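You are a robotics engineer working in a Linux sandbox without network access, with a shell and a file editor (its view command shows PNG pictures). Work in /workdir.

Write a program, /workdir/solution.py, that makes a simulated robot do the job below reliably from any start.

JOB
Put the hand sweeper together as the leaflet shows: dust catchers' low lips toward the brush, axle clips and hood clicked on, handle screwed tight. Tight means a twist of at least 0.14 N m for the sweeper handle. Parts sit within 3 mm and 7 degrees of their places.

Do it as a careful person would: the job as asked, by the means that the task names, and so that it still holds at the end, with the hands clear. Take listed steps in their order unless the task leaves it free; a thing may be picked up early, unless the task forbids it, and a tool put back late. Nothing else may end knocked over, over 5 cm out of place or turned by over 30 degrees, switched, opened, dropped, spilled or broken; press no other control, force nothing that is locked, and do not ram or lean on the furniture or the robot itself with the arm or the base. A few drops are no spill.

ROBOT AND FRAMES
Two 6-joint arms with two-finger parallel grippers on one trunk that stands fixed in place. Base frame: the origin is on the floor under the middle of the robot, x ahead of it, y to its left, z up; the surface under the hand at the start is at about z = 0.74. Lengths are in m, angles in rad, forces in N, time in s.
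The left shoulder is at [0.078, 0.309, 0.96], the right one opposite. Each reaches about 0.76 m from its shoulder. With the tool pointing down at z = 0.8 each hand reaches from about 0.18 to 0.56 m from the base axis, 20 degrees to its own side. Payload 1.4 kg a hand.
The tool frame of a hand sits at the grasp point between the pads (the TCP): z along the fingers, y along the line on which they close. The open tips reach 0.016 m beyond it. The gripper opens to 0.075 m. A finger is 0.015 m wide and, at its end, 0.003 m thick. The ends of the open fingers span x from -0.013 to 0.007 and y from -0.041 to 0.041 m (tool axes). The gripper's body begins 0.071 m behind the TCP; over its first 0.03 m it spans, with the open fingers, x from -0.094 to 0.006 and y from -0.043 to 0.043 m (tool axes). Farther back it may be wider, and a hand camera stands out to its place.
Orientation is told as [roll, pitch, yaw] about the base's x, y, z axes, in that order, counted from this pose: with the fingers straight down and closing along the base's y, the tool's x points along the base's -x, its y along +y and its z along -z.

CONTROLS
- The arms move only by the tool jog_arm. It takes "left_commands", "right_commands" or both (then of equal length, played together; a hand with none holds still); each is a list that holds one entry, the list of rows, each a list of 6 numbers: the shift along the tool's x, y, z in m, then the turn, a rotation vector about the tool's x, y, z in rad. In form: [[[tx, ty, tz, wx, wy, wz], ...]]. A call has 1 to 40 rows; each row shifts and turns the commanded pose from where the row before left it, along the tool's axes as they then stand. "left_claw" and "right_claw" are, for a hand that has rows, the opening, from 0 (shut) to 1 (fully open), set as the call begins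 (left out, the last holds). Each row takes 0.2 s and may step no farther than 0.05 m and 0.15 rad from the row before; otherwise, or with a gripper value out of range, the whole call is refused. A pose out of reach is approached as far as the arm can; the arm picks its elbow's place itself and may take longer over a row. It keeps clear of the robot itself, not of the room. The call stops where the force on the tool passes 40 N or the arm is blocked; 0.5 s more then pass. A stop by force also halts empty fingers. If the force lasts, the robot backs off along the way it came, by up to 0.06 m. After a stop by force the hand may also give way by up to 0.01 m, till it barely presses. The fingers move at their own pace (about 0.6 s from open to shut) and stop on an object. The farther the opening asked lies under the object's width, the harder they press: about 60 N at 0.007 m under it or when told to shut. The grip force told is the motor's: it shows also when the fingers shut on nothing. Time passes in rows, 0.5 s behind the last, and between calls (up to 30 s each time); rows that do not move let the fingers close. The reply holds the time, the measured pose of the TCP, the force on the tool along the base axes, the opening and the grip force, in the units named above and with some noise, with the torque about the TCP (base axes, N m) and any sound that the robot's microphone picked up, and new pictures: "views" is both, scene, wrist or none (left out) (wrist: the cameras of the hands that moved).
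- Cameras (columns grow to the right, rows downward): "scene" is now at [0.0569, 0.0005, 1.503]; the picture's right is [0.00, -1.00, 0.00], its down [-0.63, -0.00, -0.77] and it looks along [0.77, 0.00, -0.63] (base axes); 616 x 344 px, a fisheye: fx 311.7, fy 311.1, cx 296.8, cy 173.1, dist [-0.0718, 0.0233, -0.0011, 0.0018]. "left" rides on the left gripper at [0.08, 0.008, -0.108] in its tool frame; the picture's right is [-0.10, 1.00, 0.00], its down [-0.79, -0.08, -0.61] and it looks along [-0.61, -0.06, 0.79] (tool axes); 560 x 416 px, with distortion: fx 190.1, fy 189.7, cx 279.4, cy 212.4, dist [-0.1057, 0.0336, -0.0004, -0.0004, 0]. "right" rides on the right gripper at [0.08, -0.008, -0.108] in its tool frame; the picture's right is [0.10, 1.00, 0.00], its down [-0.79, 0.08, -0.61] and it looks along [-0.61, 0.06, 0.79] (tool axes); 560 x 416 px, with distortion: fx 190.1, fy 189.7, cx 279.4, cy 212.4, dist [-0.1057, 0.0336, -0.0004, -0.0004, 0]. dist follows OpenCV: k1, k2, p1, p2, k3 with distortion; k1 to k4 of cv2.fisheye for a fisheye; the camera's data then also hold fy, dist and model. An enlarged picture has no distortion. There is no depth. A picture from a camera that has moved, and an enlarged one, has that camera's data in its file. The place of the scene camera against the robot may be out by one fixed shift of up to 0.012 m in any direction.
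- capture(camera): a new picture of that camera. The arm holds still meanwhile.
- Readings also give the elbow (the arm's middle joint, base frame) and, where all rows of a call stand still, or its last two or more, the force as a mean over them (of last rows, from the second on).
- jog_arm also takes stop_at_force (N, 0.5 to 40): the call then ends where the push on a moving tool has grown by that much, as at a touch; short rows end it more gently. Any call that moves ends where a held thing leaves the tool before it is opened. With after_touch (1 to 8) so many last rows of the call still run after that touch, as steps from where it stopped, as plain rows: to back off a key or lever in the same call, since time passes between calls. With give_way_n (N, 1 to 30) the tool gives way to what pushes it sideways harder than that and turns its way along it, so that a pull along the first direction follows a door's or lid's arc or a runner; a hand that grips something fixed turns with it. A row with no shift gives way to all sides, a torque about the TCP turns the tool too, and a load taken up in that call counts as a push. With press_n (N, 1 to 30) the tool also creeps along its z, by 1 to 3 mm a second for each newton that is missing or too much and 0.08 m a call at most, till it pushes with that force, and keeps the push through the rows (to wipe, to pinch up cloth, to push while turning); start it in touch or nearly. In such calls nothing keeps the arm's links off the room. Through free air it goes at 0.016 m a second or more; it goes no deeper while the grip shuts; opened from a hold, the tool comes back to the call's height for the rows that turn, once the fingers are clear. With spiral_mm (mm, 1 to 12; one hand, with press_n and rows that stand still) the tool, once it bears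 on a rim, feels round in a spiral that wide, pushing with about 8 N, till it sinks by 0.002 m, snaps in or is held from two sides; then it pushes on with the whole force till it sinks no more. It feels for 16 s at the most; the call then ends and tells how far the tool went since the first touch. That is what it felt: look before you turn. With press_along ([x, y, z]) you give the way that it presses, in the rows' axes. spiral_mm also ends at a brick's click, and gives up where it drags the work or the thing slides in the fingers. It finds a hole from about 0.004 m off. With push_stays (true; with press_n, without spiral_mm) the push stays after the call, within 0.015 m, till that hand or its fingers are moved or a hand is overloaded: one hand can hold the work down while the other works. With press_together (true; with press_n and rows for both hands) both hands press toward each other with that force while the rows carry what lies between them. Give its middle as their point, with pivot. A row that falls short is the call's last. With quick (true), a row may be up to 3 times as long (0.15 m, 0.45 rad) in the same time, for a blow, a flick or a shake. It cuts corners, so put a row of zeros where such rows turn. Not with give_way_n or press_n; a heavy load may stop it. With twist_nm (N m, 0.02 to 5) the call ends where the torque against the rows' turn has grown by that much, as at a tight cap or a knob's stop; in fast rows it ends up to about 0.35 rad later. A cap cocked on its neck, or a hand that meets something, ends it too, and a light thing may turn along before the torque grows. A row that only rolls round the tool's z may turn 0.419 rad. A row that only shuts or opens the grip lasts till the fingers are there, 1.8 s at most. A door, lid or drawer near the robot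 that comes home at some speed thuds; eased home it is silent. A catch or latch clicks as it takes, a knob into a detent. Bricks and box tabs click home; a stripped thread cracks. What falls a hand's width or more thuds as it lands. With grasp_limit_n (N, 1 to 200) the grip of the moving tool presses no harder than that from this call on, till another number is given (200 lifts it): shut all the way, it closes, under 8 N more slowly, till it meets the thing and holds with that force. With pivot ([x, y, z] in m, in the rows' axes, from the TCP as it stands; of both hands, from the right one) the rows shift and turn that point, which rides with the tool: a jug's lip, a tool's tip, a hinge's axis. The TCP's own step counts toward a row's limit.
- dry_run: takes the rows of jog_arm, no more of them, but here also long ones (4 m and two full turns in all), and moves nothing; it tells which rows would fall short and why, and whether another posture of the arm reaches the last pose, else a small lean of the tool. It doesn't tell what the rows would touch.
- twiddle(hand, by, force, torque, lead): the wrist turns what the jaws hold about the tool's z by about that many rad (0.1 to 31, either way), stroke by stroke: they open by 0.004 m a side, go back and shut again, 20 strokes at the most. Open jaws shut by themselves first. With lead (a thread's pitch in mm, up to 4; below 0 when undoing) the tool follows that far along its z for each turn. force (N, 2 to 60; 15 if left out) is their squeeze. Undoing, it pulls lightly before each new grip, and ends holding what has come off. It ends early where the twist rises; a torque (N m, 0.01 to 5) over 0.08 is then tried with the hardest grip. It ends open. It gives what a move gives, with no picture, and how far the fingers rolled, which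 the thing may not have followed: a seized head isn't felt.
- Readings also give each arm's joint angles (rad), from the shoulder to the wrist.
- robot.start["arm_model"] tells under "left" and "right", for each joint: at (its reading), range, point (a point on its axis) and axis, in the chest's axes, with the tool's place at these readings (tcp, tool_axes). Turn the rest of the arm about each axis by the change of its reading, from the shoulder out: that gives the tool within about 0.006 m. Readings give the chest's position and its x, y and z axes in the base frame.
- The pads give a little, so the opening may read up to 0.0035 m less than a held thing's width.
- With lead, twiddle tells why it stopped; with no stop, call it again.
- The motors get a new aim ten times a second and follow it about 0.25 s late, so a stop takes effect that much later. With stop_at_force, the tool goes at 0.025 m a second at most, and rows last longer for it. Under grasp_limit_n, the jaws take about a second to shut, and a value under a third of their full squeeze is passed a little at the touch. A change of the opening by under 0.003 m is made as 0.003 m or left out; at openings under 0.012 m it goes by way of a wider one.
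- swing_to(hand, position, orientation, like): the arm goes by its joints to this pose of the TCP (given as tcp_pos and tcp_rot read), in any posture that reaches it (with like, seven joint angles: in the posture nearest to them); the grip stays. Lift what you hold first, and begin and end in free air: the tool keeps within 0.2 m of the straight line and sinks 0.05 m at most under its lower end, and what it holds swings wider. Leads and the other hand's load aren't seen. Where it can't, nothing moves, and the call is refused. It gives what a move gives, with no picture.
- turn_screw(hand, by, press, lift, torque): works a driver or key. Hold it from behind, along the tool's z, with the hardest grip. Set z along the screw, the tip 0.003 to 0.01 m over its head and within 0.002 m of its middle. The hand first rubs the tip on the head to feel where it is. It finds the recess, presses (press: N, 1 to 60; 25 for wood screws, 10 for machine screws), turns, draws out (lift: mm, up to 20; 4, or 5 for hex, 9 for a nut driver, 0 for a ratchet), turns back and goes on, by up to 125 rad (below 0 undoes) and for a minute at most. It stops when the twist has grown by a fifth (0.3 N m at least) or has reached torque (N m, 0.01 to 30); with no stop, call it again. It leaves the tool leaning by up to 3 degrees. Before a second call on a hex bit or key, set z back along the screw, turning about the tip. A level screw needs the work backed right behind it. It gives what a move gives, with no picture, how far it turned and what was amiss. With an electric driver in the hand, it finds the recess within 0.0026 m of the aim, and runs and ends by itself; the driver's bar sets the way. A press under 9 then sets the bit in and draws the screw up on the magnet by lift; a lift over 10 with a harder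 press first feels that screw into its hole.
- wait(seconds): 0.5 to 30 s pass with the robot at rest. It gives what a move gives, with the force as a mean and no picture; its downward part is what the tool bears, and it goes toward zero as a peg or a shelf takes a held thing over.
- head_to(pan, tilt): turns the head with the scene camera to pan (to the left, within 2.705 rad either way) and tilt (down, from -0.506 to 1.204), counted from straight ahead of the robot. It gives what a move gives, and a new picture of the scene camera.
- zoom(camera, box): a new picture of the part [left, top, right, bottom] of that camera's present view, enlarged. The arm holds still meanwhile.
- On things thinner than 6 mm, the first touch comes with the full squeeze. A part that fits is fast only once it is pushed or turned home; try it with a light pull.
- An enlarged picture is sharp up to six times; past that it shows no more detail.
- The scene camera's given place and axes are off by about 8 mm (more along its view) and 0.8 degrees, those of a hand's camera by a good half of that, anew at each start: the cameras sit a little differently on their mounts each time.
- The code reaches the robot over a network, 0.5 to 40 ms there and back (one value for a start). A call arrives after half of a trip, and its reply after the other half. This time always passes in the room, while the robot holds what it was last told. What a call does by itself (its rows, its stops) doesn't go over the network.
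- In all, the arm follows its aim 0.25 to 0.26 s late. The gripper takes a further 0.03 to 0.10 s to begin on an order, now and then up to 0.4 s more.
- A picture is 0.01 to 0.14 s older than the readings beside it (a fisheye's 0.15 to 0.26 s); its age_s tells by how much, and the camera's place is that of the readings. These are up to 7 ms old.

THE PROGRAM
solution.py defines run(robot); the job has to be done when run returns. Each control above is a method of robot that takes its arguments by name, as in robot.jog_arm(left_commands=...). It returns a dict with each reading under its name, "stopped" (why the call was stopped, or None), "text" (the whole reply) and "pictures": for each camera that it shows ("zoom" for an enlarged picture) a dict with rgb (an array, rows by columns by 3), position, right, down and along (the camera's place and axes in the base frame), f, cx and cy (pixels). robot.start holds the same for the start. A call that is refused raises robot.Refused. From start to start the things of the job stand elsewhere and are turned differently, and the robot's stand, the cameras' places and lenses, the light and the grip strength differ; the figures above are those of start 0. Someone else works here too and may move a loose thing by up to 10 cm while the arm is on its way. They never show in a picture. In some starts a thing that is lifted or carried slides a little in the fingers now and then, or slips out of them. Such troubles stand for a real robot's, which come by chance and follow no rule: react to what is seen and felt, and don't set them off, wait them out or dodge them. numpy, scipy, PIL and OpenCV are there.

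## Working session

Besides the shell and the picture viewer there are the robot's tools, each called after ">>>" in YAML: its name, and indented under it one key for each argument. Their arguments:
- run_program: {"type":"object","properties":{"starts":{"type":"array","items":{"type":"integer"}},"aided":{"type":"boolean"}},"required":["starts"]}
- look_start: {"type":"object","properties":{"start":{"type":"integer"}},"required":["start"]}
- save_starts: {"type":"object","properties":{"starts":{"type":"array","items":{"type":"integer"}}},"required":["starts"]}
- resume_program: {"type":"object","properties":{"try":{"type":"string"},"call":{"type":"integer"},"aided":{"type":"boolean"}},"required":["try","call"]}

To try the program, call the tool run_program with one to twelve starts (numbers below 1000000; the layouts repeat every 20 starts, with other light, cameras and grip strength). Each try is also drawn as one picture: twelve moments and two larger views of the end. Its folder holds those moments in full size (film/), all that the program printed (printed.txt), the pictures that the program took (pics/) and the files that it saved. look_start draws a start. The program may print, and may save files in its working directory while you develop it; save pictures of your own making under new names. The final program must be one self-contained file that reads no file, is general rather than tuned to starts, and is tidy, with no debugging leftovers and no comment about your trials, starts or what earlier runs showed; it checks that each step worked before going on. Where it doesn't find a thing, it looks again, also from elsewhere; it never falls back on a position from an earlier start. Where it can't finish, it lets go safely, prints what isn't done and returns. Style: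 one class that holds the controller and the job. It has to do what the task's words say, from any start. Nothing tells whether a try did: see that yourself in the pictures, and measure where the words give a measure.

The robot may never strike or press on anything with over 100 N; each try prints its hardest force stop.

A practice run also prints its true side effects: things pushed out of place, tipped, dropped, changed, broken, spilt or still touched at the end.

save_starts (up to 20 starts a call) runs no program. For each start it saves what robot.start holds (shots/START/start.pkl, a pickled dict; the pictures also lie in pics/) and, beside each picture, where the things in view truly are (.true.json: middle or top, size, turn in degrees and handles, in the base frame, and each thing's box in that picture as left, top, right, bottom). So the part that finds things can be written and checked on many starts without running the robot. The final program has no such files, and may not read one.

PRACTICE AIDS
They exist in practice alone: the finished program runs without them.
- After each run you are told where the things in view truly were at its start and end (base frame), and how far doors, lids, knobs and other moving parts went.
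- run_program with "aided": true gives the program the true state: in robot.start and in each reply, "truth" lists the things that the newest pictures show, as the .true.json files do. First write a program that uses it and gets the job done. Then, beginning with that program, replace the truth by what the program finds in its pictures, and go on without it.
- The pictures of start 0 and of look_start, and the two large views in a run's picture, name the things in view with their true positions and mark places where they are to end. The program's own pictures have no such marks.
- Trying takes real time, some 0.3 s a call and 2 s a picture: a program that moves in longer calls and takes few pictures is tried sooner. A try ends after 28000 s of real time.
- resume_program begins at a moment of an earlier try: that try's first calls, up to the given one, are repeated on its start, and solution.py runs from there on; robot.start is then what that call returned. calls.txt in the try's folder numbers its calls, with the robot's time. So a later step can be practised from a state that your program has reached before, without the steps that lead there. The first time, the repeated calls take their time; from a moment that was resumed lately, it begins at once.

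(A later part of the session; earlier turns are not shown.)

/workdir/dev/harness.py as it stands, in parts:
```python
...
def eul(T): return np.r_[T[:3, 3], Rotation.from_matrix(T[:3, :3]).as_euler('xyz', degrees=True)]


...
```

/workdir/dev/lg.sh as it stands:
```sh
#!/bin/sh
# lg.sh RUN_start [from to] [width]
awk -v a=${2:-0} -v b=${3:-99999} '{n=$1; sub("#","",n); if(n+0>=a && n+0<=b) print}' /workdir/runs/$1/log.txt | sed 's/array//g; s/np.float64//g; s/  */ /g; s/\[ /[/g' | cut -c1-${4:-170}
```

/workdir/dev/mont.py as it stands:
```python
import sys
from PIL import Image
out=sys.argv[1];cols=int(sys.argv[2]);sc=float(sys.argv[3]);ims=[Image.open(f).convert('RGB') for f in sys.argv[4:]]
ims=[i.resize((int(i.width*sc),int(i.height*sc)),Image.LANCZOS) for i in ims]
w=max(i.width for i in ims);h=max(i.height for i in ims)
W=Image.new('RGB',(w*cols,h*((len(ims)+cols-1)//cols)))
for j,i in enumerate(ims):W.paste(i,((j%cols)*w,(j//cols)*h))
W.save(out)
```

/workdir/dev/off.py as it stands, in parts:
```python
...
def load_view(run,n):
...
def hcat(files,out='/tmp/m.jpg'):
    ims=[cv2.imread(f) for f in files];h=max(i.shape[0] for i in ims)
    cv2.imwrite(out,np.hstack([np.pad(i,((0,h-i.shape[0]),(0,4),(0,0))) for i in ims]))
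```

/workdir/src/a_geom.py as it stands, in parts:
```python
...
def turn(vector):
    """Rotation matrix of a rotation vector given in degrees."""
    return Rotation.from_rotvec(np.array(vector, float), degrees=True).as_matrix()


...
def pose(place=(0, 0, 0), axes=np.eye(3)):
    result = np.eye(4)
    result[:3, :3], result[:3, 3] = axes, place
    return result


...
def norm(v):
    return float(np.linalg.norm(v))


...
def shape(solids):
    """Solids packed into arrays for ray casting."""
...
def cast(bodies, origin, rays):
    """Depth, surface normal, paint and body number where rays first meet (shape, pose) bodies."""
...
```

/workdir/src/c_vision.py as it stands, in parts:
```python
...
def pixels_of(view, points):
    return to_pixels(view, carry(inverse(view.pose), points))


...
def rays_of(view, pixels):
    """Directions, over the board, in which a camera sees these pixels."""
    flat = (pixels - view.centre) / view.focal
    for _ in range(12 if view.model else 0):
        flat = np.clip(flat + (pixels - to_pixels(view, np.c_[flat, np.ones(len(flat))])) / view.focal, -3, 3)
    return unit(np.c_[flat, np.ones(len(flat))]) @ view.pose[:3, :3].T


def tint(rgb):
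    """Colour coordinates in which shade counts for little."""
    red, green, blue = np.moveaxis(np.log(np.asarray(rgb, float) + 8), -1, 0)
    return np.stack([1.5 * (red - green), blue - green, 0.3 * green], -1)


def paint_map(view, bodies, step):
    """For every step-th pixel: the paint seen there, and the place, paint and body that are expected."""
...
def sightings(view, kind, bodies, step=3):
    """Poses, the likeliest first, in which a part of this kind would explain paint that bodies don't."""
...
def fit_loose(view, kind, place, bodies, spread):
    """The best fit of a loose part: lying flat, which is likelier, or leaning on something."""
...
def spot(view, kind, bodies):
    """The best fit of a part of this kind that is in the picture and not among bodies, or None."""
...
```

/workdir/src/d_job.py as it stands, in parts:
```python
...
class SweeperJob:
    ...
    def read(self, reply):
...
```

View /tmp/m.jpg

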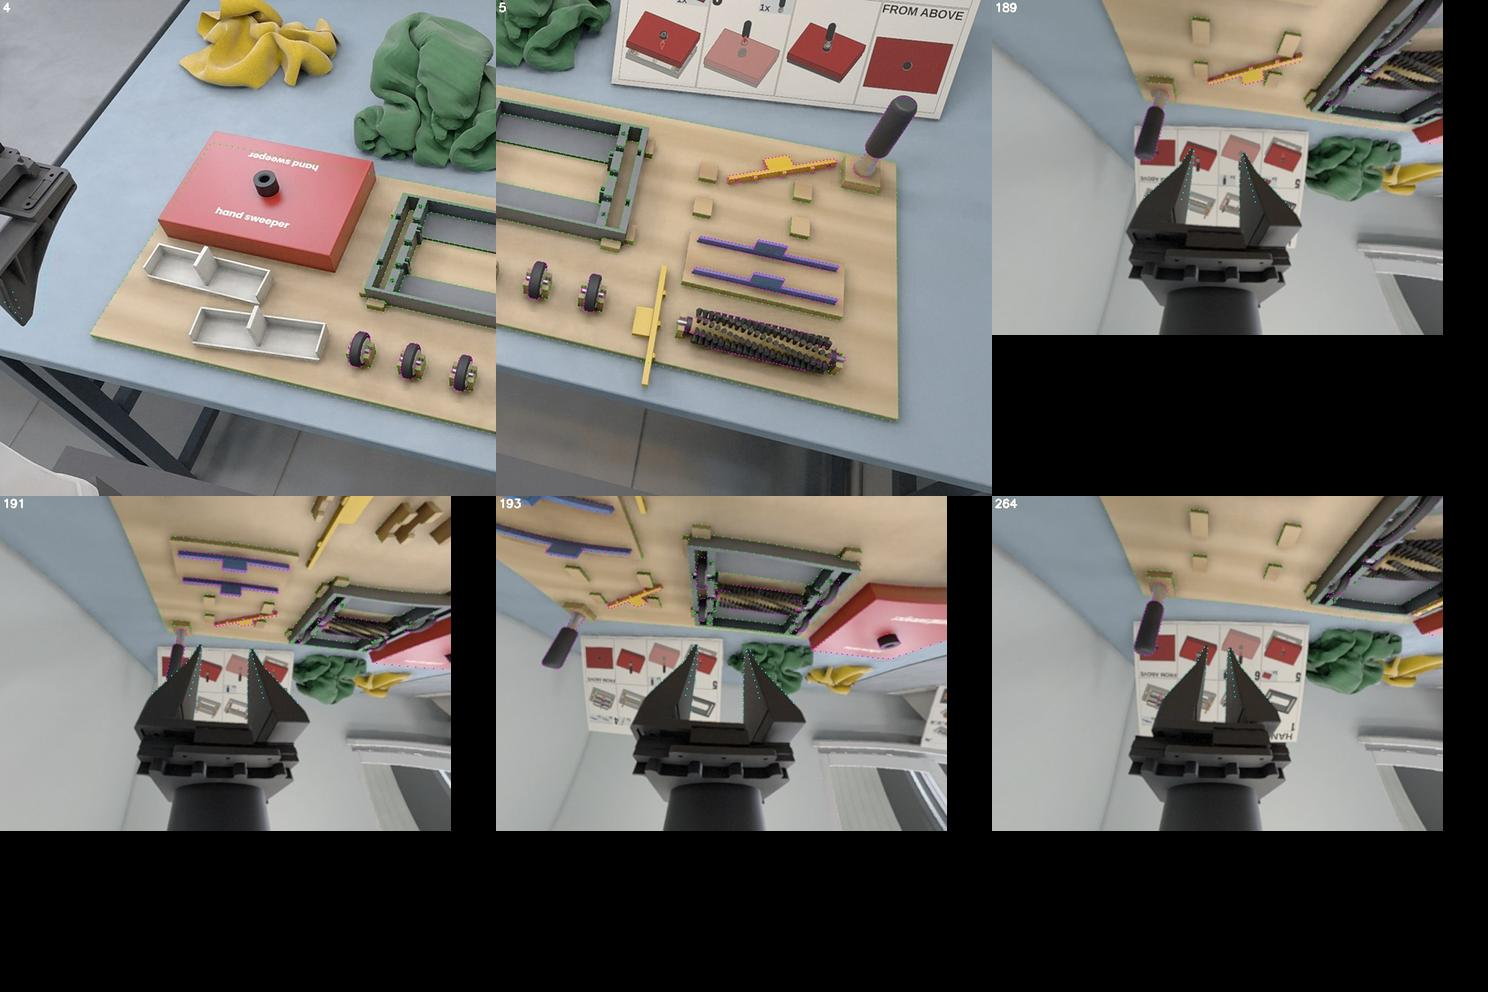

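```bash
cd /workdir; cat dev/off.py; cat > /tmp/s.py <<'EOF'
exec(open('/workdir/dev/off.py').read())
for n in (5,180,255):
    v,bodies,*_=load_view('046_start44',n) if 0 else (None,None)
EOF
ls runs/046_start44/ck
```

```text
# offline access to the job: exec this, then j=job('runs/..../ck/N.pkl')
import glob,os,sys,json
os.chdir('/tmp')
for f in sorted(glob.glob('/workdir/src/*.py'))+['/workdir/dev/harness.py']:exec(open(f).read())
os.chdir('/workdir');LOG=sys.stdout
def job(ck):
    os.chdir('/tmp');j=Dev(SimpleNamespace(start={},Refused=Exception),'/workdir/'+ck);os.chdir('/workdir');return j
def load_pic(f):
    from PIL import Image
    p=json.load(open(f[:-4]+'.json'));p['rgb']=np.array(Image.open(f).convert('RGB'));return p
def true_board(s):
    s%=20
    return np.array([422 if s in(3,10,12,13,15,17,19) else 522 if s in(2,18) else 472,98 if s in(7,10,11,13,15,16,19) else 148,749.])
def load_view(run,n):
    d=pickle.load(open(f'/workdir/runs/{run}/ov/{n:04d}.pkl','rb'))
    if 'view' in d:
        v=d['view'];v.rgb=cv2.imdecode(v.rgb,1).astype(np.float32)
    else:
        k=sorted(glob.glob(f'/workdir/runs/{run}/ov/*.pkl')).index(f'/workdir/runs/{run}/ov/{n:04d}.pkl')
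        f=[f for f in sorted(glob.glob(f'/workdir/runs/{run}/pics/*.png')) if int(os.path.basename(f)[:3]) not in(0,3,8,10)][k]
        v=view_of(load_pic(f));v.pose=d['pose']
    v.hidden_by=[(hand_shape(round(o,1)),T) for o,T in d['hands']]
    v.bodies=[(board_shape(),pose()),(frame_shape(),d['frame'])]+[(KINDS[k].form,T) for k,T in d['parts'] if T is not None]
    v.parts=d['parts'];v.tools=[T for o,T in d['hands']]
    return v
def matched(v,form,T,B,name,size=(600,600),pad=15):
    s=edge_samples(v,[(form,T)],B+v.hidden_by,4.0);o,st=edge_candidates(v,s,3)
    ok=((np.abs(o)<1.2)&(st>0.3)).any(1)
    px=pixels_of(v,carry(T,form.dots));lo=np.maximum(px.min(0)-pad,0).astype(int);hi=np.minimum(px.max(0)+pad,v.size).astype(int)
    sc=min(size[0]/(hi-lo)[0],size[1]/(hi-lo)[1])
    im=draw(v,[],sc=sc)
    for u,k,w in zip(s.pixels,ok,s.weight):cv2.circle(im,tuple(((u+.5)*sc*16-8).astype(int)),int(8+20*w),(0,200,0) if k else (0,0,255),-1,cv2.LINE_AA,4)
    cv2.imwrite(name,im[int(lo[1]*sc):int(hi[1]*sc),int(lo[0]*sc):int(hi[0]*sc)]);return name
def hcat(files,out='/tmp/m.jpg'):
    ims=[cv2.imread(f) for f in files];h=max(i.shape[0] for i in ims)
    cv2.imwrite(out,np.hstack([np.pad(i,((0,h-i.shape[0]),(0,4),(0,0))) for i in ims]))
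100.pkl
130.pkl
14.pkl
160.pkl
175.pkl
250.pkl
268.pkl
286.pkl
304.pkl
322.pkl
44.pkl
75.pkl
```

```bash
cd /workdir; cat > /tmp/s.py <<'EOF'
exec(open('/workdir/dev/off.py').read())
for n in (5,180,255):
    v=load_view('046_start44',n)
    pm=paint_map(v,v.bodies,3)
    pts=np.array([(-122,-152,5),(-170,-152,5),(-80,-152,5),(-122,-138,4),(-122,-125,0),(-40,-130,0),(110,-270,8)],float)
    px=pixels_of(v,pts).astype(int)
    im=cv2.GaussianBlur(v.rgb,(0,0),.8)
    wood=np.median(im[::3,::3][(pm.expected==WOOD)],axis=0)
    print(n,'wood',wood,[ (im[y,x]*PAINTS[WOOD]/wood).round().tolist() for x,y in px],[pm.seen[y//3,x//3] for x,y in px])
    cv2.imwrite(f'/tmp/p{n}.png',cv2.resize(PAINTS[pm.seen][:,:,::-1].astype(np.uint8),None,fx=3,fy=3,interpolation=0))
    S=sightings(v,CLIP,v.bodies);print(len(S),[eul(s).round() for s in S[:4]])
    f=spot(v,CLIP,v.bodies);print(f and (f.share,f.count,eul(f.pose)))
hcat(['/tmp/p5.png','/tmp/p255.png'])
EOF
python3 /tmp/s.py
```

```text
5 wood [167.35 140.53 105.08] [[223.0, 180.0, 84.0], [91.0, 97.0, 101.0], [165.0, 136.0, 99.0], [147.0, 118.0, 70.0], [165.0, 137.0, 100.0], [180.0, 150.0, 110.0], [212.0, 163.0, 39.0]] [np.int64(2), np.int64(1), np.int64(0), np.int64(0), np.int64(0), np.int64(0), np.int64(2)]
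0 []
None
180 wood [171.32 144.   107.31] [[220.0, 177.0, 83.0], [94.0, 98.0, 102.0], [158.0, 129.0, 92.0], [163.0, 132.0, 74.0], [170.0, 140.0, 103.0], [175.0, 146.0, 107.0], [174.0, 142.0, 98.0]] [np.int64(2), np.int64(1), np.int64(0), np.int64(0), np.int64(0), np.int64(0), np.int64(0)]
0 []
None
255 wood [172.3  144.83 107.92] [[219.0, 176.0, 82.0], [92.0, 99.0, 102.0], [159.0, 130.0, 95.0], [162.0, 130.0, 74.0], [171.0, 141.0, 104.0], [173.0, 144.0, 106.0], [170.0, 138.0, 96.0]] [np.int64(2), np.int64(1), np.int64(0), np.int64(0), np.int64(0), np.int64(0), np.int64(0)]
0 []
None
```

View /tmp/m.jpg

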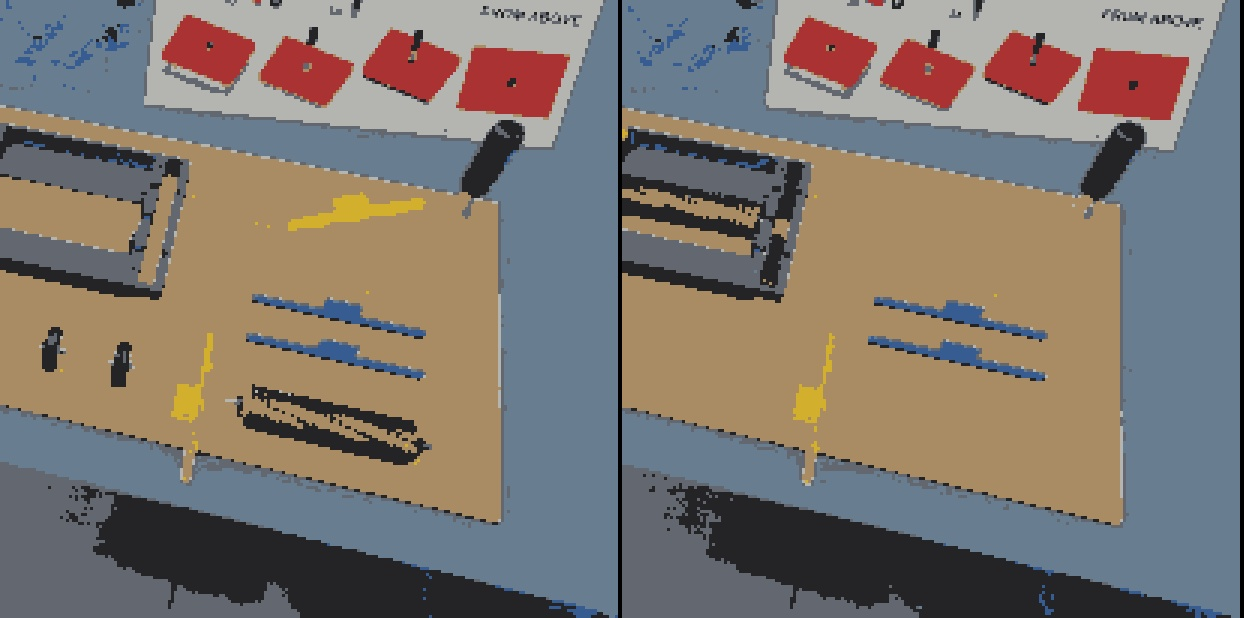

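```bash
cd /workdir; cat > /tmp/s.py <<'EOF'
exec(open('/workdir/dev/off.py').read())
# colours of clips (from later, measured poses) against wood in head views
Ys,Ws=[],[]
for d in sorted(glob.glob('runs/04[456]_*')):
    run=d[5:]
    for n in (4,5):
        try:v=load_view(run,n)
        except Exception as e: continue
        parts=list(v.parts);B=v.bodies
        if run=='046_start44' and n==5:
            f=fit_loose(v,CLIP,pose((-122,-152,5.2),turn(-96.5*X)),B,5);print(f.share,eul(f.pose));B=B+[(CLIP.form,f.pose)]
        step=2
        grid=np.stack(np.meshgrid(*[np.arange(0,s,step) for s in v.size]),-1)
        rays=rays_of(v,grid.reshape(-1,2));depth,normal,paint,owner=cast(B+v.hidden_by,v.pose[:3,3],rays)
        col=cv2.GaussianBlur(v.rgb,(0,0),.8)[::step,::step].reshape(-1,3)
        wood=(paint==WOOD)&(normal[:,2]>.9);col=col*PAINTS[WOOD]/np.median(col[wood],0)
        er=lambda m,k=3:cv2.erode(m.reshape(grid.shape[:2]).astype(np.uint8),np.ones((k,k))).ravel()>0
        isclip=np.isin(owner,[i for i,b in enumerate(B) if b[0] is CLIP.form])&(paint==YELLOW)
        y=col[er(isclip,2)];w=col[er(paint==WOOD,9)]
        if len(y)>20:Ys.append((run,y))
        Ws.append((run,w[::7]))
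pickle.dump((Ys,Ws),open('/tmp/yw.pkl','wb'))
def cls(c,P):return np.array([p for p,_ in P])[np.linalg.norm(tint(c)[:,None]-tint([r for _,r in P]),axis=2).argmin(1)]
for extra in ([],[(YELLOW,(225,183,90))],[(YELLOW,(230,190,105))],[(YELLOW,(235,198,120))],[(YELLOW,(230,190,105)),(WOOD,(150,120,74))]):
    P=PALETTE+extra
    a=np.array([(cls(y,P)==YELLOW).mean() for _,y in Ys]);b=np.array([(cls(w,P)==YELLOW).mean() for _,w in Ws])
    print(extra,'clip',np.percentile(a,[0,10,50]).round(2),'wood',(100*np.percentile(b,[50,90,100])).round(2))
y=dict(Ys)['046_start44'];print(np.percentile(y,[10,50,75,90],axis=0))
EOF
python3 /tmp/s.py
```

```text
0.9727563325870462 [-121.99 -163.1     5.2   -96.5     0.05    0.92]
[] clip [0.87 0.97 0.99] wood [0.03 0.12 0.48]
[(2, (225, 183, 90))] clip [0.98 0.99 1.  ] wood [0.04 0.47 1.01]
[(2, (230, 190, 105))] clip [0.98 0.99 1.  ] wood [0.03 0.22 2.33]
[(2, (235, 198, 120))] clip [0.98 0.99 1.  ] wood [ 0.12 19.32 40.15]
[(2, (230, 190, 105)), (0, (150, 120, 74))] clip [0.96 0.98 0.99] wood [0.03 0.13 1.89]
[[ 95.38  68.23   9.55]
 [207.36 163.07  48.93]
 [221.33 179.45  82.89]
 [224.38 181.19  86.84]]
```

```bash
cd /workdir; grep -h -E "(SUNK|CAUGHT) (hood|handle)" runs/046_*/log.txt | sed 's/  */ /g; s/\[ /[/g' | sed 's/push.*//' | cut -d' ' -f3- | sort -k2,2 | cut -c1-120; dev/lg.sh 046_start47 425 460 170 | head -24
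```

```text
CAUGHT handle r 52 from [3.2 3.9 27.1 0.6 -0.9 -0. ] to [3. 4.9 11.4 0.2 -0.2 -0.2] 
CAUGHT handle r 54 from [4.8 4.2 31.2 0.6 -1.4 0. ] to [5.3 4.9 10.4 -0.1 -0.6 0.1] 
SUNK handle r 50 from [1.6 1.2 22.8 -0.1 -0.5 -0.1] to [-0.1 0. 7.9 -0.6 1. -30.3] 
SUNK handle r 51 from [1.8 1.9 23.9 0.9 -0.1 -0. ] to [-1.2 -1.2 8.3 -0.5 1. -29.6] 
SUNK handle r 52 from [0.7 1.2 25.3 0.4 -1.1 0. ] to [0.5 -0.1 7.8 -0.1 0. -29.9] 
SUNK handle r 52 from [1.5 1.7 21.1 0.2 -0.5 0.2] to [1.2 0.3 8. -0. 0.6 -29.5] 
SUNK handle r 53 from [2.6 2.8 25.4 0.5 -0.8 0.1] to [0.9 1.3 5.8 -0.1 0.5 -29.3] 
SUNK handle r 53 from [3.5 3.2 31.1 0.7 -0.4 -0. ] to [0.2 0.1 6.9 -0.6 1.1 -29.5] 
SUNK handle r 54 from [1.8 1.7 24.8 1.1 -0.1 0. ] to [1.6 -1. 7.4 -0. 0. -29.6] 
SUNK handle r 54 from [2.1 2. 25. 0.1 -0.9 0.1] to [1.2 -0.8 7.7 -0.6 0.1 -30.8] 
SUNK handle r 54 from [3.1 3.2 27. 0.9 -0.7 0.1] to [3.7 0.6 7.5 0. 0.2 -29.9] 
SUNK handle r 65 from [1.2 1.1 25.3 0.7 -0.5 0.1] to [1.7 0. 8.5 0.3 0. -29.2] 
CAUGHT hood l 19 from [-3.6 1.2 18. 0.6 0.7 0.2] to [1.7 -0.6 4.5 0.5 0.3 0.2] 
SUNK hood l 18 from [-1.7 0.6 19.2 -0.3 0.5 0.1] to [-0.7 1.2 0.7 0.2 1.2 0.1] 
SUNK hood l 19 from [-1.7 -0. 14. 0.6 0.3 -0.1] to [-1.3 -1.3 0.1 0.4 0.7 0.1] 
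SUNK hood l 19 from [-1.7 0.8 15.5 0. 0.3 0.1] to [-1.5 -0.1 0.3 0. 0.9 0.1] 
SUNK hood l 19 from [-2.1 0.7 17.3 0.1 0.5 0. ] to [-1.4 0.8 0.1 0.3 1.1 0.2] 
SUNK hood l 19 from [-2.9 0.8 16.6 0.2 0.8 0.2] to [-1.1 0.2 -0.1 0.3 1.3 0.1] 
SUNK hood l 9 from [-0.6 -0. 19.1 0. -0.2 0.1] to [-0.7 0. 0.5 0.3 0.7 0.1] 
SUNK hood l 9 from [-0.6 0.4 17.2 0.6 0. 0.1] to [-1.1 -0.4 -0.3 0.6 0.9 -0.1] 
SUNK hood l 9 from [-0.7 0.6 15.1 0.9 0.1 -0. ] to [0.7 -2.2 -0.6 0.6 0.6 0.1] 
SUNK hood l 9 from [-2.3 1. 16. 0.5 0.5 0. ] to [-0.1 -0.8 -0.9 0.3 0.8 -0.2] 
SUNK hood l 9 from [0.1 0.1 19.6 0.3 -0.1 0. ] to [-0.4 0.5 0.3 0.8 1. 0. ] 
SUNK hood l 9 from [0.7 -0.4 19.9 0.2 -0.3 0. ] to [-0.9 -0.8 0.6 0.3 0.9 0.2] 
#425 t795 look UNSURE left [(1.0, 68)] at [35.63 0.74 102.43] surprise [-0.24 -0.21 -0.14 0.01 0.02 -0.02]
#425 t795 look UNSURE left [(1.0, 68)] at [35.63 0.74 102.43] surprise [-0.68 -0.35 0.17 0.01 0.08 0.01]
#425 t795 load [(0.66, 251)] in frame [0.21 -0.39 47.52 0.18 0.01 -0.18] by [0.1 0.01 -0.06 0.03 -0.07 -0.02] op 27.6
#428 t801 look UNSURE left [(1.0, 68)] at [35.91 0.22 95.27] surprise [-0.06 0.03 -0.02 0.01 0.01 -0.01]
#428 t801 look UNSURE left [(1.0, 68)] at [35.91 0.22 95.27] surprise [-0.45 0.14 0.4 -0.02 0.01 -0.05]
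#428 t801 frame [38.53 0.93 0.53 -0.12 0.01 -0.12]
#428 t801 load [(0.65, 250)] in frame [0.55 -1. 40.36 0.05 -0.05 -0.03] by [-0.01 0. -0. -0.01 0. -0.01] op 27.6
#431 t806 look UNSURE left [(1.0, 67)] at [35.55 0.39 94.74] surprise [-0.12 0.07 -0.15 0.02 0.03 0. ]
#431 t806 look UNSURE left [(1.0, 67)] at [35.55 0.39 94.74] surprise [-0.49 0.16 0.26 0.02 0.09 -0.03]
#431 t806 frame [38.53 0.93 0.53 -0.12 0.01 -0.12]
#431 t806 load [(0.65, 250)] in frame [0.1 -0.76 39.81 0.08 0.02 -0.02] by [-0. 0.03 -0.01 -0.01 -0.01 -0. ] op 27.6
#434 t812 look UNSURE left [(1.0, 67)] at [35.27 0.49 94.11] surprise [-0.02 0.02 -0.13 0.01 0.02 0. ]
#434 t812 look UNSURE left [(1.0, 67)] at [35.27 0.49 94.11] surprise [-0.39 0.21 -0.1 0.06 0.05 0.03]
#434 t812 frame [38.53 0.93 0.53 -0.12 0.01 -0.12]
#434 t812 load [(0.64, 249)] in frame [-0.26 -0.61 39.18 0.12 0.12 0.01] by [-0.02 0.01 -0. -0.01 0.02 -0.01] op 27.6
#437 t817 look UNSURE left [(1.0, 67)] at [34.97 0.41 93.5 ] surprise [-0.04 0.02 -0.14 0.02 0.03 -0. ]
#437 t817 look UNSURE left [(1.0, 67)] at [34.97 0.41 93.5 ] surprise [-0.27 -0.16 0.07 -0.03 0.08 -0.05]
#437 t817 frame [38.53 0.93 0.53 -0.12 0.01 -0.12]
#437 t817 load [(0.66, 249)] in frame [-0.7 -0.64 38.53 0.17 0.27 -0.02] by [-0.02 0.01 -0.03 0.01 0.03 0. ] op 27.6
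#440 t822 look UNSURE left [(1.0, 67)] at [34.68 0.46 93.1 ] surprise [-0.03 0.02 -0.14 0.01 0.02 -0. ]
#440 t822 look UNSURE left [(1.0, 67)] at [34.68 0.46 93.1 ] surprise [-0.23 -0.04 0.04 -0.01 0.03 -0.04]
#440 t822 frame [38.53 0.93 0.53 -0.12 0.01 -0.12]
#440 t822 load [(0.67, 250)] in frame [-1.04 -0.56 38.14 0.19 0.31 -0.01] by [0.02 0.01 0.01 -0.01 -0.02 0. ] op 27.6
#440 t822 SETBACK the frame is not seen well enough
```

```bash
cd /workdir; dev/lg.sh 046_start51 466 654 150 | grep -E "swing|refit|SUNK|SETB|CAUGHT" | sed 's/  */ /g; s/\[ /[/g' | awk '/swing right/ {if ($5>$6) printf "%s %s..%s tw %s op %s %s | ", $1,$5,$6,$8,$(NF-1),$NF; next} /refit/ {print $5,$6,$7,$8,$9,$10,$11; next} {print}' | cut -c1-150
```

```text
#468 t869 CAUGHT handle r 54 from [4.8 4.2 31.2 0.6 -1.4 0. ] to [5.3 4.9 10.4 -0.1 -0.6 0.1] push 3.5 [[5.9, 5.1, 4.2], [5.1, 4.6, 1.5], [5.1, 4.5, 1
#480 -5..-30 tw 0.04 op 26.0 52.8 | #480 t889 SUNK handle r 54 from [1.8 1.7 24.8 1.1 -0.1 0. ] to [1.6 -1. 7.4 -0. 0. -29.6] push 2.5 [[3.3, 3.4, 4.2
#492 t920 swing left 30 -80 twist 0.08 F [-3.8 -1.5 0. ] op 26.4 20.0
[(0.91, 118)] [39.84 0.13 73.35 -0.23 -0.01
#496 t930 swing left -70 40 twist -0.06 F [-0.6 0.8 0.4] op 40.3 0.1
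#498 t938 swing left 30 -80 twist 0.07 F [-5.8 0.7 1.4] op 26.4 19.2
[(0.91, 124)] [39.91 0.14 72.56 -0.49 0.09
#502 t948 swing left -70 40 twist -0.03 F [-3.2 4.8 -0.7] op 40.3 0.1
#504 t956 swing left 30 -80 twist 0.06 F [-6. 0.3 2.7] op 26.4 20.4
[(0.9, 124)] [39.87 0.12 71.73 -0.73 0.14
#508 t966 swing left -70 40 twist 0.0 F [-0.1 1.1 0.5] op 40.3 0.0
#510 t973 swing left 30 -80 twist 0.06 F [-4.9 -0.8 1.8] op 26.4 19.4
[(0.92, 123)] [39.88 -0.01 70.94 -0.79 0.17
#514 t983 swing left -70 40 twist 0.01 F [-4. 6.1 -0.6] op 40.3 0.0
#516 t991 swing left 30 -80 twist 0.03 F [-4.9 0.7 1.9] op 26.4 19.5
[(0.91, 126)] [39.9 -0.15 70.11 -0.85 0.17
#520 t1001 swing left -70 40 twist -0.05 F [-3.1 2.9 -0.9] op 40.3 0.0
#522 t1009 swing left 30 -80 twist 0.05 F [-5.7 0. 2.6] op 26.4 19.5
[(0.9, 122)] [39.84 -0.11 69.24 -0.99 0.21
#526 t1019 swing left -70 40 twist 0.0 F [-3. 3.4 -0.8] op 40.3 0.1
#528 t1027 swing left 30 -80 twist 0.02 F [-4.3 -0.4 1.3] op 26.4 18.6
[(0.85, 129)] [39.86 -0.08 68.46 -1.07 0.25
#532 t1036 swing left -70 40 twist -0.07 F [-2.9 4. 0.5] op 40.3 0.0
#534 t1044 swing left 30 -80 twist 0.06 F [-5.1 -0.7 1.8] op 26.4 20.1
[(0.83, 130)] [39.9 -0.17 67.56 -0.99 0.23
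#538 t1054 swing left -70 40 twist -0.04 F [-2.9 3.7 -0.7] op 40.3 0.1
#540 t1062 swing left 30 -80 twist 0.17 F [-3.7 -0.1 1.7] op 26.4 19.4
[(0.92, 118)] [39.89 -0.12 66.97 -1.11 0.26
#544 t1072 swing left -70 40 twist -0.06 F [-1. 2.2 -0.7] op 40.3 0.1
#546 t1080 swing left 30 -80 twist 0.24 F [-6.3 -0.9 1.3] op 26.4 19.2
[(0.91, 119)] [39.86 -0.1 67. -1.18 0.26
#550 t1090 swing left -70 40 twist -0.07 F [-4.9 5.1 -0.2] op 40.3 0.0
#552 t1098 swing left 30 -80 twist 0.2 F [-3.7 -1.3 1.7] op 26.0 26.1
[(0.92, 119)] [39.92 -0.08 67. -1.23 0.29
#556 t1108 swing left -70 40 twist -0.03 F [-2.8 3.6 -1.1] op 40.0 0.0
#558 t1116 swing left 30 -80 twist 0.21 F [-3. -2.2 1.3] op 26.0 26.2
[(0.91, 124)] [39.96 -0.06 67.04 -1.25 0.34
#562 t1125 swing left -70 40 twist -0.01 F [-4.3 4.2 0.2] op 40.0 0.0
#564 t1133 swing left 30 -80 twist 0.24 F [0.2 -1.6 2.5] op 26.0 25.5
[(0.89, 122)] [39.93 -0.1 67.02 -1.25 0.29
#568 t1143 swing left -70 40 twist -0.05 F [-3.1 4.2 -0.7] op 40.0 0.1
#570 t1150 swing left 30 -80 twist 0.29 F [-3.8 -2.3 1.6] op 26.0 30.1
[(0.89, 122)] [39.97 -0.08 67.06 -1.28 0.31
#574 t1160 swing left -70 40 twist -0.03 F [-2.3 2.4 -0.2] op 40.0 0.2
#576 t1168 swing left 30 -80 twist 0.28 F [-3.2 -2.9 0.4] op 26.0 30.3
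[(0.89, 122)] [39.96 -0.1 67.05 -1.26 0.32
#580 t1178 swing left -70 40 twist -0.01 F [-3.1 3.3 0.2] op 40.0 0.2
#580 t1178 SETBACK the handle does not come tight
#589 t1205 swing left 30 -80 twist 0.3 F [-4.4 -1.2 1.1] op 26.4 21.2
[(0.89, 122)] [39.98 -0.12 67.02 -1.25 0.31
#593 t1215 swing left -70 40 twist -0.01 F [-0.2 0.9 0. ] op 40.3 0.0
#595 t1223 swing left 30 -80 twist 0.23 F [-2.6 -2.2 2.1] op 26.0 26.6
[(0.91, 122)] [39.97 -0.11 67.06 -1.28 0.35
#599 t1233 swing left -70 40 twist -0.04 F [-2.5 2.8 -0.2] op 40.0 0.1
#601 t1241 swing left 30 -80 twist 0.35 F [-6.2 -1.4 1.8] op 26.0 30.1
[(0.9, 122)] [39.96 -0.12 67.02 -1.31 0.34
#605 t1251 swing left -70 40 twist -0.04 F [-3.4 3.4 -0.5] op 40.0 0.0
#607 t1258 swing left 30 -80 twist 0.27 F [-3.1 -1.9 0.1] op 26.0 30.2
[(0.9, 121)] [39.98 -0.14 67.03 -1.28 0.34
#611 t1268 swing left -70 40 twist -0.02 F [-3.6 3.4 -0.1] op 40.0 0.0
#613 t1276 swing left 30 -80 twist 0.24 F [-3.7 -1.1 1.5] op 26.0 30.2
[(0.89, 122)] [39.99 -0.14 67.05 -1.31 0.34
#617 t1285 swing left -70 40 twist -0.03 F [-3.5 3.9 -0.4] op 40.0 0.1
#619 t1293 swing left 30 -80 twist 0.21 F [-2.4 -2.6 0.8] op 26.0 30.4
[(0.91, 122)] [40. -0.14 67.05 -1.32 0.35
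#623 t1303 swing left -70 40 twist 0.01 F [-2.3 2.4 -0.2] op 40.0 0.0
#625 t1310 swing left 30 -80 twist 0.27 F [-2.6 -2.8 0.7] op 26.0 29.9
[(0.9, 121)] [39.99 -0.16 67.05 -1.31 0.35
#629 t1321 swing left -70 40 twist -0.03 F [-2.5 3.5 -0.3] op 40.0 0.0
#631 t1328 swing left 30 -80 twist 0.32 F [-3.2 -2.3 1.1] op 26.0 30.4
[(0.91, 122)] [39.96 -0.2 67.02 -1.28 0.35
#635 t1338 swing left -70 40 twist -0.03 F [-2.7 3.1 0.2] op 40.0 0.0
#637 t1346 swing left 30 -80 twist 0.22 F [-3.3 -2.2 0.7] op 26.0 30.2
[(0.92, 121)] [39.96 -0.2 67.01 -1.29 0.34
#641 t1356 swing left -70 40 twist -0.03 F [-2.7 2.8 -1.2] op 40.0 0.0
#643 t1363 swing left 30 -80 twist 0.27 F [-2.5 -2.5 0.9] op 26.0 29.8
[(0.9, 122)] [39.98 -0.19 67.08 -1.31 0.38
#647 t1373 swing left -70 40 twist -0.02 F [-2.7 3. 1.5] op 40.0 0.0
#649 t1380 swing left 30 -80 twist 0.37 F [-4.4 -3. 0.8] op 26.0 30.3
[(0.9, 120)] [39.97 -0.22 67.03 -1.32 0.35
```

```bash
cd /workdir; dev/lg.sh 046_start52 218 300 200 | grep -v "look \|frame \|load \|checkp" | sed 's/  */ /g; s/\[ /[/g' | head -44
```

```text
#218 t423 plan axle clip ((21.0), 'right', 'pass', ([-14.35, -125.37, 118.61, -63.95, -8.34, 23.22])) cpu 0.5
#218 t423 PICK right axle clip [-155.57 -158.24 7.32 -124.38 -0.24 90.11] tool [0.24 5.62 0.13]
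#221 t431 find axle clip [(0.76, 148), (0.43, 154), (0.9, 149), (0.44, 155)] [-155.24 -158.14 6.88 -123.16 -0.15 90.15]
#225 t436 refit axle clip [(0.98, 97)] [-155.27 -158.5 7.35 -123.33 0.13 90.17] by [-0.03 -0.36 0.47 -0.28 -0.18 0.02]
#229 t441 SETBACK the fingers do not get down to the axle clip
#231 t446 plan axle clip ((20.6), 'right', 'pass', ([-13.99, -125.2 , 118.03, -63.92, -8.35, 23.2 ])) cpu 0.3
#231 t446 PICK right axle clip [-155.27 -158.5 7.35 -123.33 0.13 90.17] tool [-0.13 6.67 0.16]
#233 t450 find axle clip [(0.89, 144), (0.45, 152), (0.89, 142), (0.45, 152)] [-155.07 -157.98 6.82 -123.93 0.08 90.06]
#235 t454 refit axle clip [(0.99, 94)] [-154.83 -157.64 6.6 -123.94 -0.04 90.18] by [0.24 0.34 -0.22 0.12 -0. 0.11]
 #238 jog_arm {'right hand out of reach, approached as far as the arm can': "row 1 (row 1: the arm would meet the robot's body; short by 0.004 m and 0.017 rad)"}
#238 t458 SETBACK the right arm stopped: row 1 (row 1: the arm would meet the robot's body; short by 0.004 m and 0.017 rad)
#241 t464 plan axle clip ((22.7), 'left', 'pass', ([-13.82, -125.15, 117.93, -64.9 , -2.92, 169.8 ])) cpu 0.2
#241 t464 PICK left axle clip [-154.83 -157.64 6.6 -123.94 -0.04 90.18] tool [0.04 6.06 0.18]
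#244 t470 find axle clip [(1.0, 89), (0.42, 150), (1.0, 86), (0.43, 150)] [-154.76 -157.53 7.42 -123.45 0.35 90.05]
#246 t473 refit axle clip [(0.99, 141)] [-154.87 -157.46 7.64 -123.3 0.25 90.12] by [-0.11 0.07 0.23 0.1 0.15 0.07]
#250 t479 SETBACK the fingers do not get down to the axle clip
#252 t485 plan axle clip ((22.0), 'right', 'pass', ([-13.88, -125.15, 117.95, -63.9 , -8.35, 23.19])) cpu 0.3
#252 t485 PICK right axle clip [-154.87 -157.46 7.64 -123.3 0.25 90.12] tool [-0.25 6.7 0.09]
#254 t489 find axle clip [(0.92, 148), (0.42, 160), (0.93, 148), (0.42, 160)] [-154.35 -157.36 6.78 -123.82 -0.02 90.29]
#256 t493 refit axle clip [(1.0, 94)] [-154.13 -157. 6.41 -124. 0.01 90.29] by [0.22 0.36 -0.37 -0.03 -0.18 -0.01]
#260 t499 SETBACK the fingers do not get down to the axle clip
#262 t504 plan axle clip ((26.0), 'left', 'pass', ([-13.94, -125.12, 117.71, -64.91, -2.93, 169.8 ])) cpu 3.0
#262 t504 PICK left axle clip [-154.13 -157. 6.41 -124. 0.01 90.29] tool [-0.01 6. 0.28]
#264 t512 find axle clip [(0.99, 89), (0.42, 153), (0.98, 90), (0.43, 151)] [-154.8 -157.5 7.48 -123.28 0.44 90.02]
#266 t515 refit axle clip [(0.99, 143)] [-154.84 -157.45 7.67 -123.14 0.19 90.15] by [-0.04 0.05 0.18 0.25 0.14 0.13]
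#270 t520 SETBACK the fingers do not get down to the axle clip
#272 t526 plan axle clip ((23.6), 'right', 'pass', ([-13.89, -125.3 , 117.81, -63.89, -8.35, 23.18])) cpu 0.4
#272 t526 PICK right axle clip [-154.84 -157.45 7.67 -123.14 0.19 90.15] tool [-0.19 6.86 0.13]
#274 t530 find axle clip [(0.95, 145), (0.44, 156), (0.96, 145), (0.43, 156)] [-154.33 -157.31 6.81 -124.04 -0.03 90.3 ]
#276 t534 refit axle clip [(0.99, 142)] [-154.22 -156.95 6.82 -124.14 -0.2 90.43] by [0.11 0.37 0. 0.17 -0.09 0.13]
#279 t538 GRIP miss [3.68 -3.8 -2.51 0.89 0.88 0.05]
#282 t541 plan axle clip (28.8, 'right', 'lay', ([40. , -360. , 5.2, -96.5, 0. , 30. ])) cpu 2.7
#285 t555 LET GO at [-1.97 -361.38 5.52 -96.58 0.16 29.95] F [-2. 1.7 1.9]
#288 t559 plan axle clip (9.4, 'right', 'pass', ([-12.49, -124.37, 117.92, -43.59, 0.74, -3.2 ])) cpu 0.8
#288 t559 PICK right axle clip [40. -360. 5.2 -96.5 0. 30. ] tool [-6.6 -9.94 31.14]
#290 t566 find axle clip [(0.95, 112), (0.94, 118), (0.93, 118), (0.93, 117), (0.93, 118)] [36.84 -359.88 5.18 -96.51 0.11 30.07]
#292 t569 refit axle clip [(0.91, 109)] [36.61 -359.83 4.84 -96.45 0.03 30.03] by [-0.24 0.05 -0.34 0.09 -0.04 -0.03]
#293 t572 GRIP miss [1.22 -0.35 0.22 0.12 -0.03 0.06]
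#296 t575 plan axle clip (8.6, 'right', 'pass', ([-12.82, -123.52, 114.07, -43.53, 0.79, -3.11])) cpu 0.2
```

```bash
cd /workdir; cat dev/tr2.py; python3 dev/tr2.py 046_start52 222 229; python3 dev/tr2.py 046_start52 245 250;python3 dev/tr2.py 046_start52 275 280; python3 dev/tr2.py 046_start44 168 175; python3 dev/mont.py /tmp/m.jpg 3 0.6 runs/046_start52/ov/{0225,0246,0276}.jpg
```

```text
exec(open('/workdir/dev/off.py').read())
tr=pickle.load(open(f'/workdir/runs/{sys.argv[1]}/trace.pkl','rb'))
for t in tr:
    if int(sys.argv[2])<=t[0]<=int(sys.argv[3]):
        G=tool_of(t[1],t[3]);g=gap(G,tool_of(t[1],t[4]))
        print(t[0],t[1][0],t[2],'goal',(G[:3,3]-[0,0,749]).round(1),'miss',g[:3].round(1),'lead',(t[5]*1e3).round(),'F',t[8].round())
222 r 2 goal [235.2   9.   36.7] miss [ 1.4 -2.3 -0.7] lead [-9. 13.  7. -6.  6.  6.] F [-2. -1.  1.]
223 r 1 goal [235.2   9.   36.7] miss [ 0.9  0.1 -1.5] lead [  8.  13. -11.  -6.   8.  -6.] F [-2. -2.  1.]
224 r 1 goal [235.2   9.   36.7] miss [-0.   1.6 -0.2] lead [ 12. -11. -11.   7.  -7.   6.] F [-0.  0. -1.]
226 r 6 goal [240.8   8.1  13.9] miss [-0.3 -0.2  5.9] lead [ -9.  13. -11.  -5.  -7.   6.] F [-3. -1.  5.]
227 r 1 goal [240.8   8.1  13.9] miss [ 0.  -0.1  5.3] lead [ -9.  27.   7. -24. -12.   6.] F [-1. -0.  8.]
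228 r 1 goal [240.8   8.1  13.9] miss [-0.  -0.2  4.8] lead [ -9.  38.  13. -44. -15.   6.] F [-1. -0. 11.]
229 r 5 goal [234.9   8.   37.3] miss [-1.   0.2 -1.3] lead [  8. -11.   7.   7.  -4.  -6.] F [ 2.  1. -1.]
245 l 2 goal [252.6   5.7  36.7] miss [-0.3  0.2  0.3] lead [ 6. 15.  5. -3. -6. -5.] F [ 0. -2.  1.]
247 l 6 goal [258.2   4.9  13.5] miss [-2.5  0.9  6. ] lead [ 9. 15. -7. -4. -6. -5.] F [-3.  3.  3.]
248 l 1 goal [258.2   4.9  13.5] miss [-2.   0.9  5.8] lead [ 11.  26.   6. -29.   5.   7.] F [0. 0. 7.]
249 l 1 goal [258.2   4.9  13.5] miss [-1.9  0.8  5.7] lead [ 11.  36.   8. -51.  15.   7.] F [-2.  1. 10.]
250 l 5 goal [252.9   5.2  36.9] miss [-1.3 -1.1 -0.1] lead [ -9. -14.   6.   5.   3.   7.] F [ 3. -1. -0.]
275 r 2 goal [234.8   8.9  36.7] miss [-0.4  0.7 -1.2] lead [ 7. 12.  9. -7. -7. -5.] F [0. 0. 1.]
277 r 6 goal [240.9   9.4  13.6] miss [-3.9 -4.5  2.8] lead [-9. 12.  1. -5. -7.  7.] F [-3. -2.  4.]
278 r 1 goal [240.9   9.4  13.6] miss [-3.5 -4.   2.8] lead [ -9.  23. -15. -25.  -7.   7.] F [-2. -1.  5.]
279 r 1 goal [240.9   9.4  13.6] miss [-3.4 -3.9  2.4] lead [ -9.  28.   8. -55. -10.  -5.] F [2. 1. 9.]
280 r 3 goal [240.9   9.4  13.6] miss [-3.8 -2.2  2.2] lead [ -9.  28.   8. -55. -10.  -5.] F [-1. -1.  8.]
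168 r 5 goal [554.3 -72.9  44.5] miss [-0.6 -1.  -3.5] lead [  8. -10.   9. -10.  -6.  -5.] F [4. 1. 0.]
169 r 1 goal [554.3 -72.9  44.5] miss [-2.4 -0.9 -2.8] lead [ 10. -16.  -7.   7. -10.  -5.] F [-2. -1. -2.]
170 r 1 goal [554.3 -72.9  44.5] miss [0.3 0.9 0.3] lead [ 10. -19.  -7.  -9. -13.   6.] F [-3. -2. -0.]
172 r 6 goal [553.4 -73.1  22.2] miss [-0.6  0.1  4.8] lead [ 8. 10.  8. -9. -7. -5.] F [-1. -1.  5.]
173 r 1 goal [553.4 -73.1  22.2] miss [-0.6  0.3  4.6] lead [  8.  19.  16. -31.  -7.  -8.] F [ 0. -1.  8.]
174 r 1 goal [553.4 -73.1  22.2] miss [-0.4  0.3  4. ] lead [  8.  30.  16. -42.  -7. -10.] F [-2. -3.  8.]
175 r 5 goal [555.5 -72.2  46.1] miss [-1.2 -0.1 -3. ] lead [  8. -12.  -7.   7.  -6.  -4.] F [-1. -1. -1.]
```

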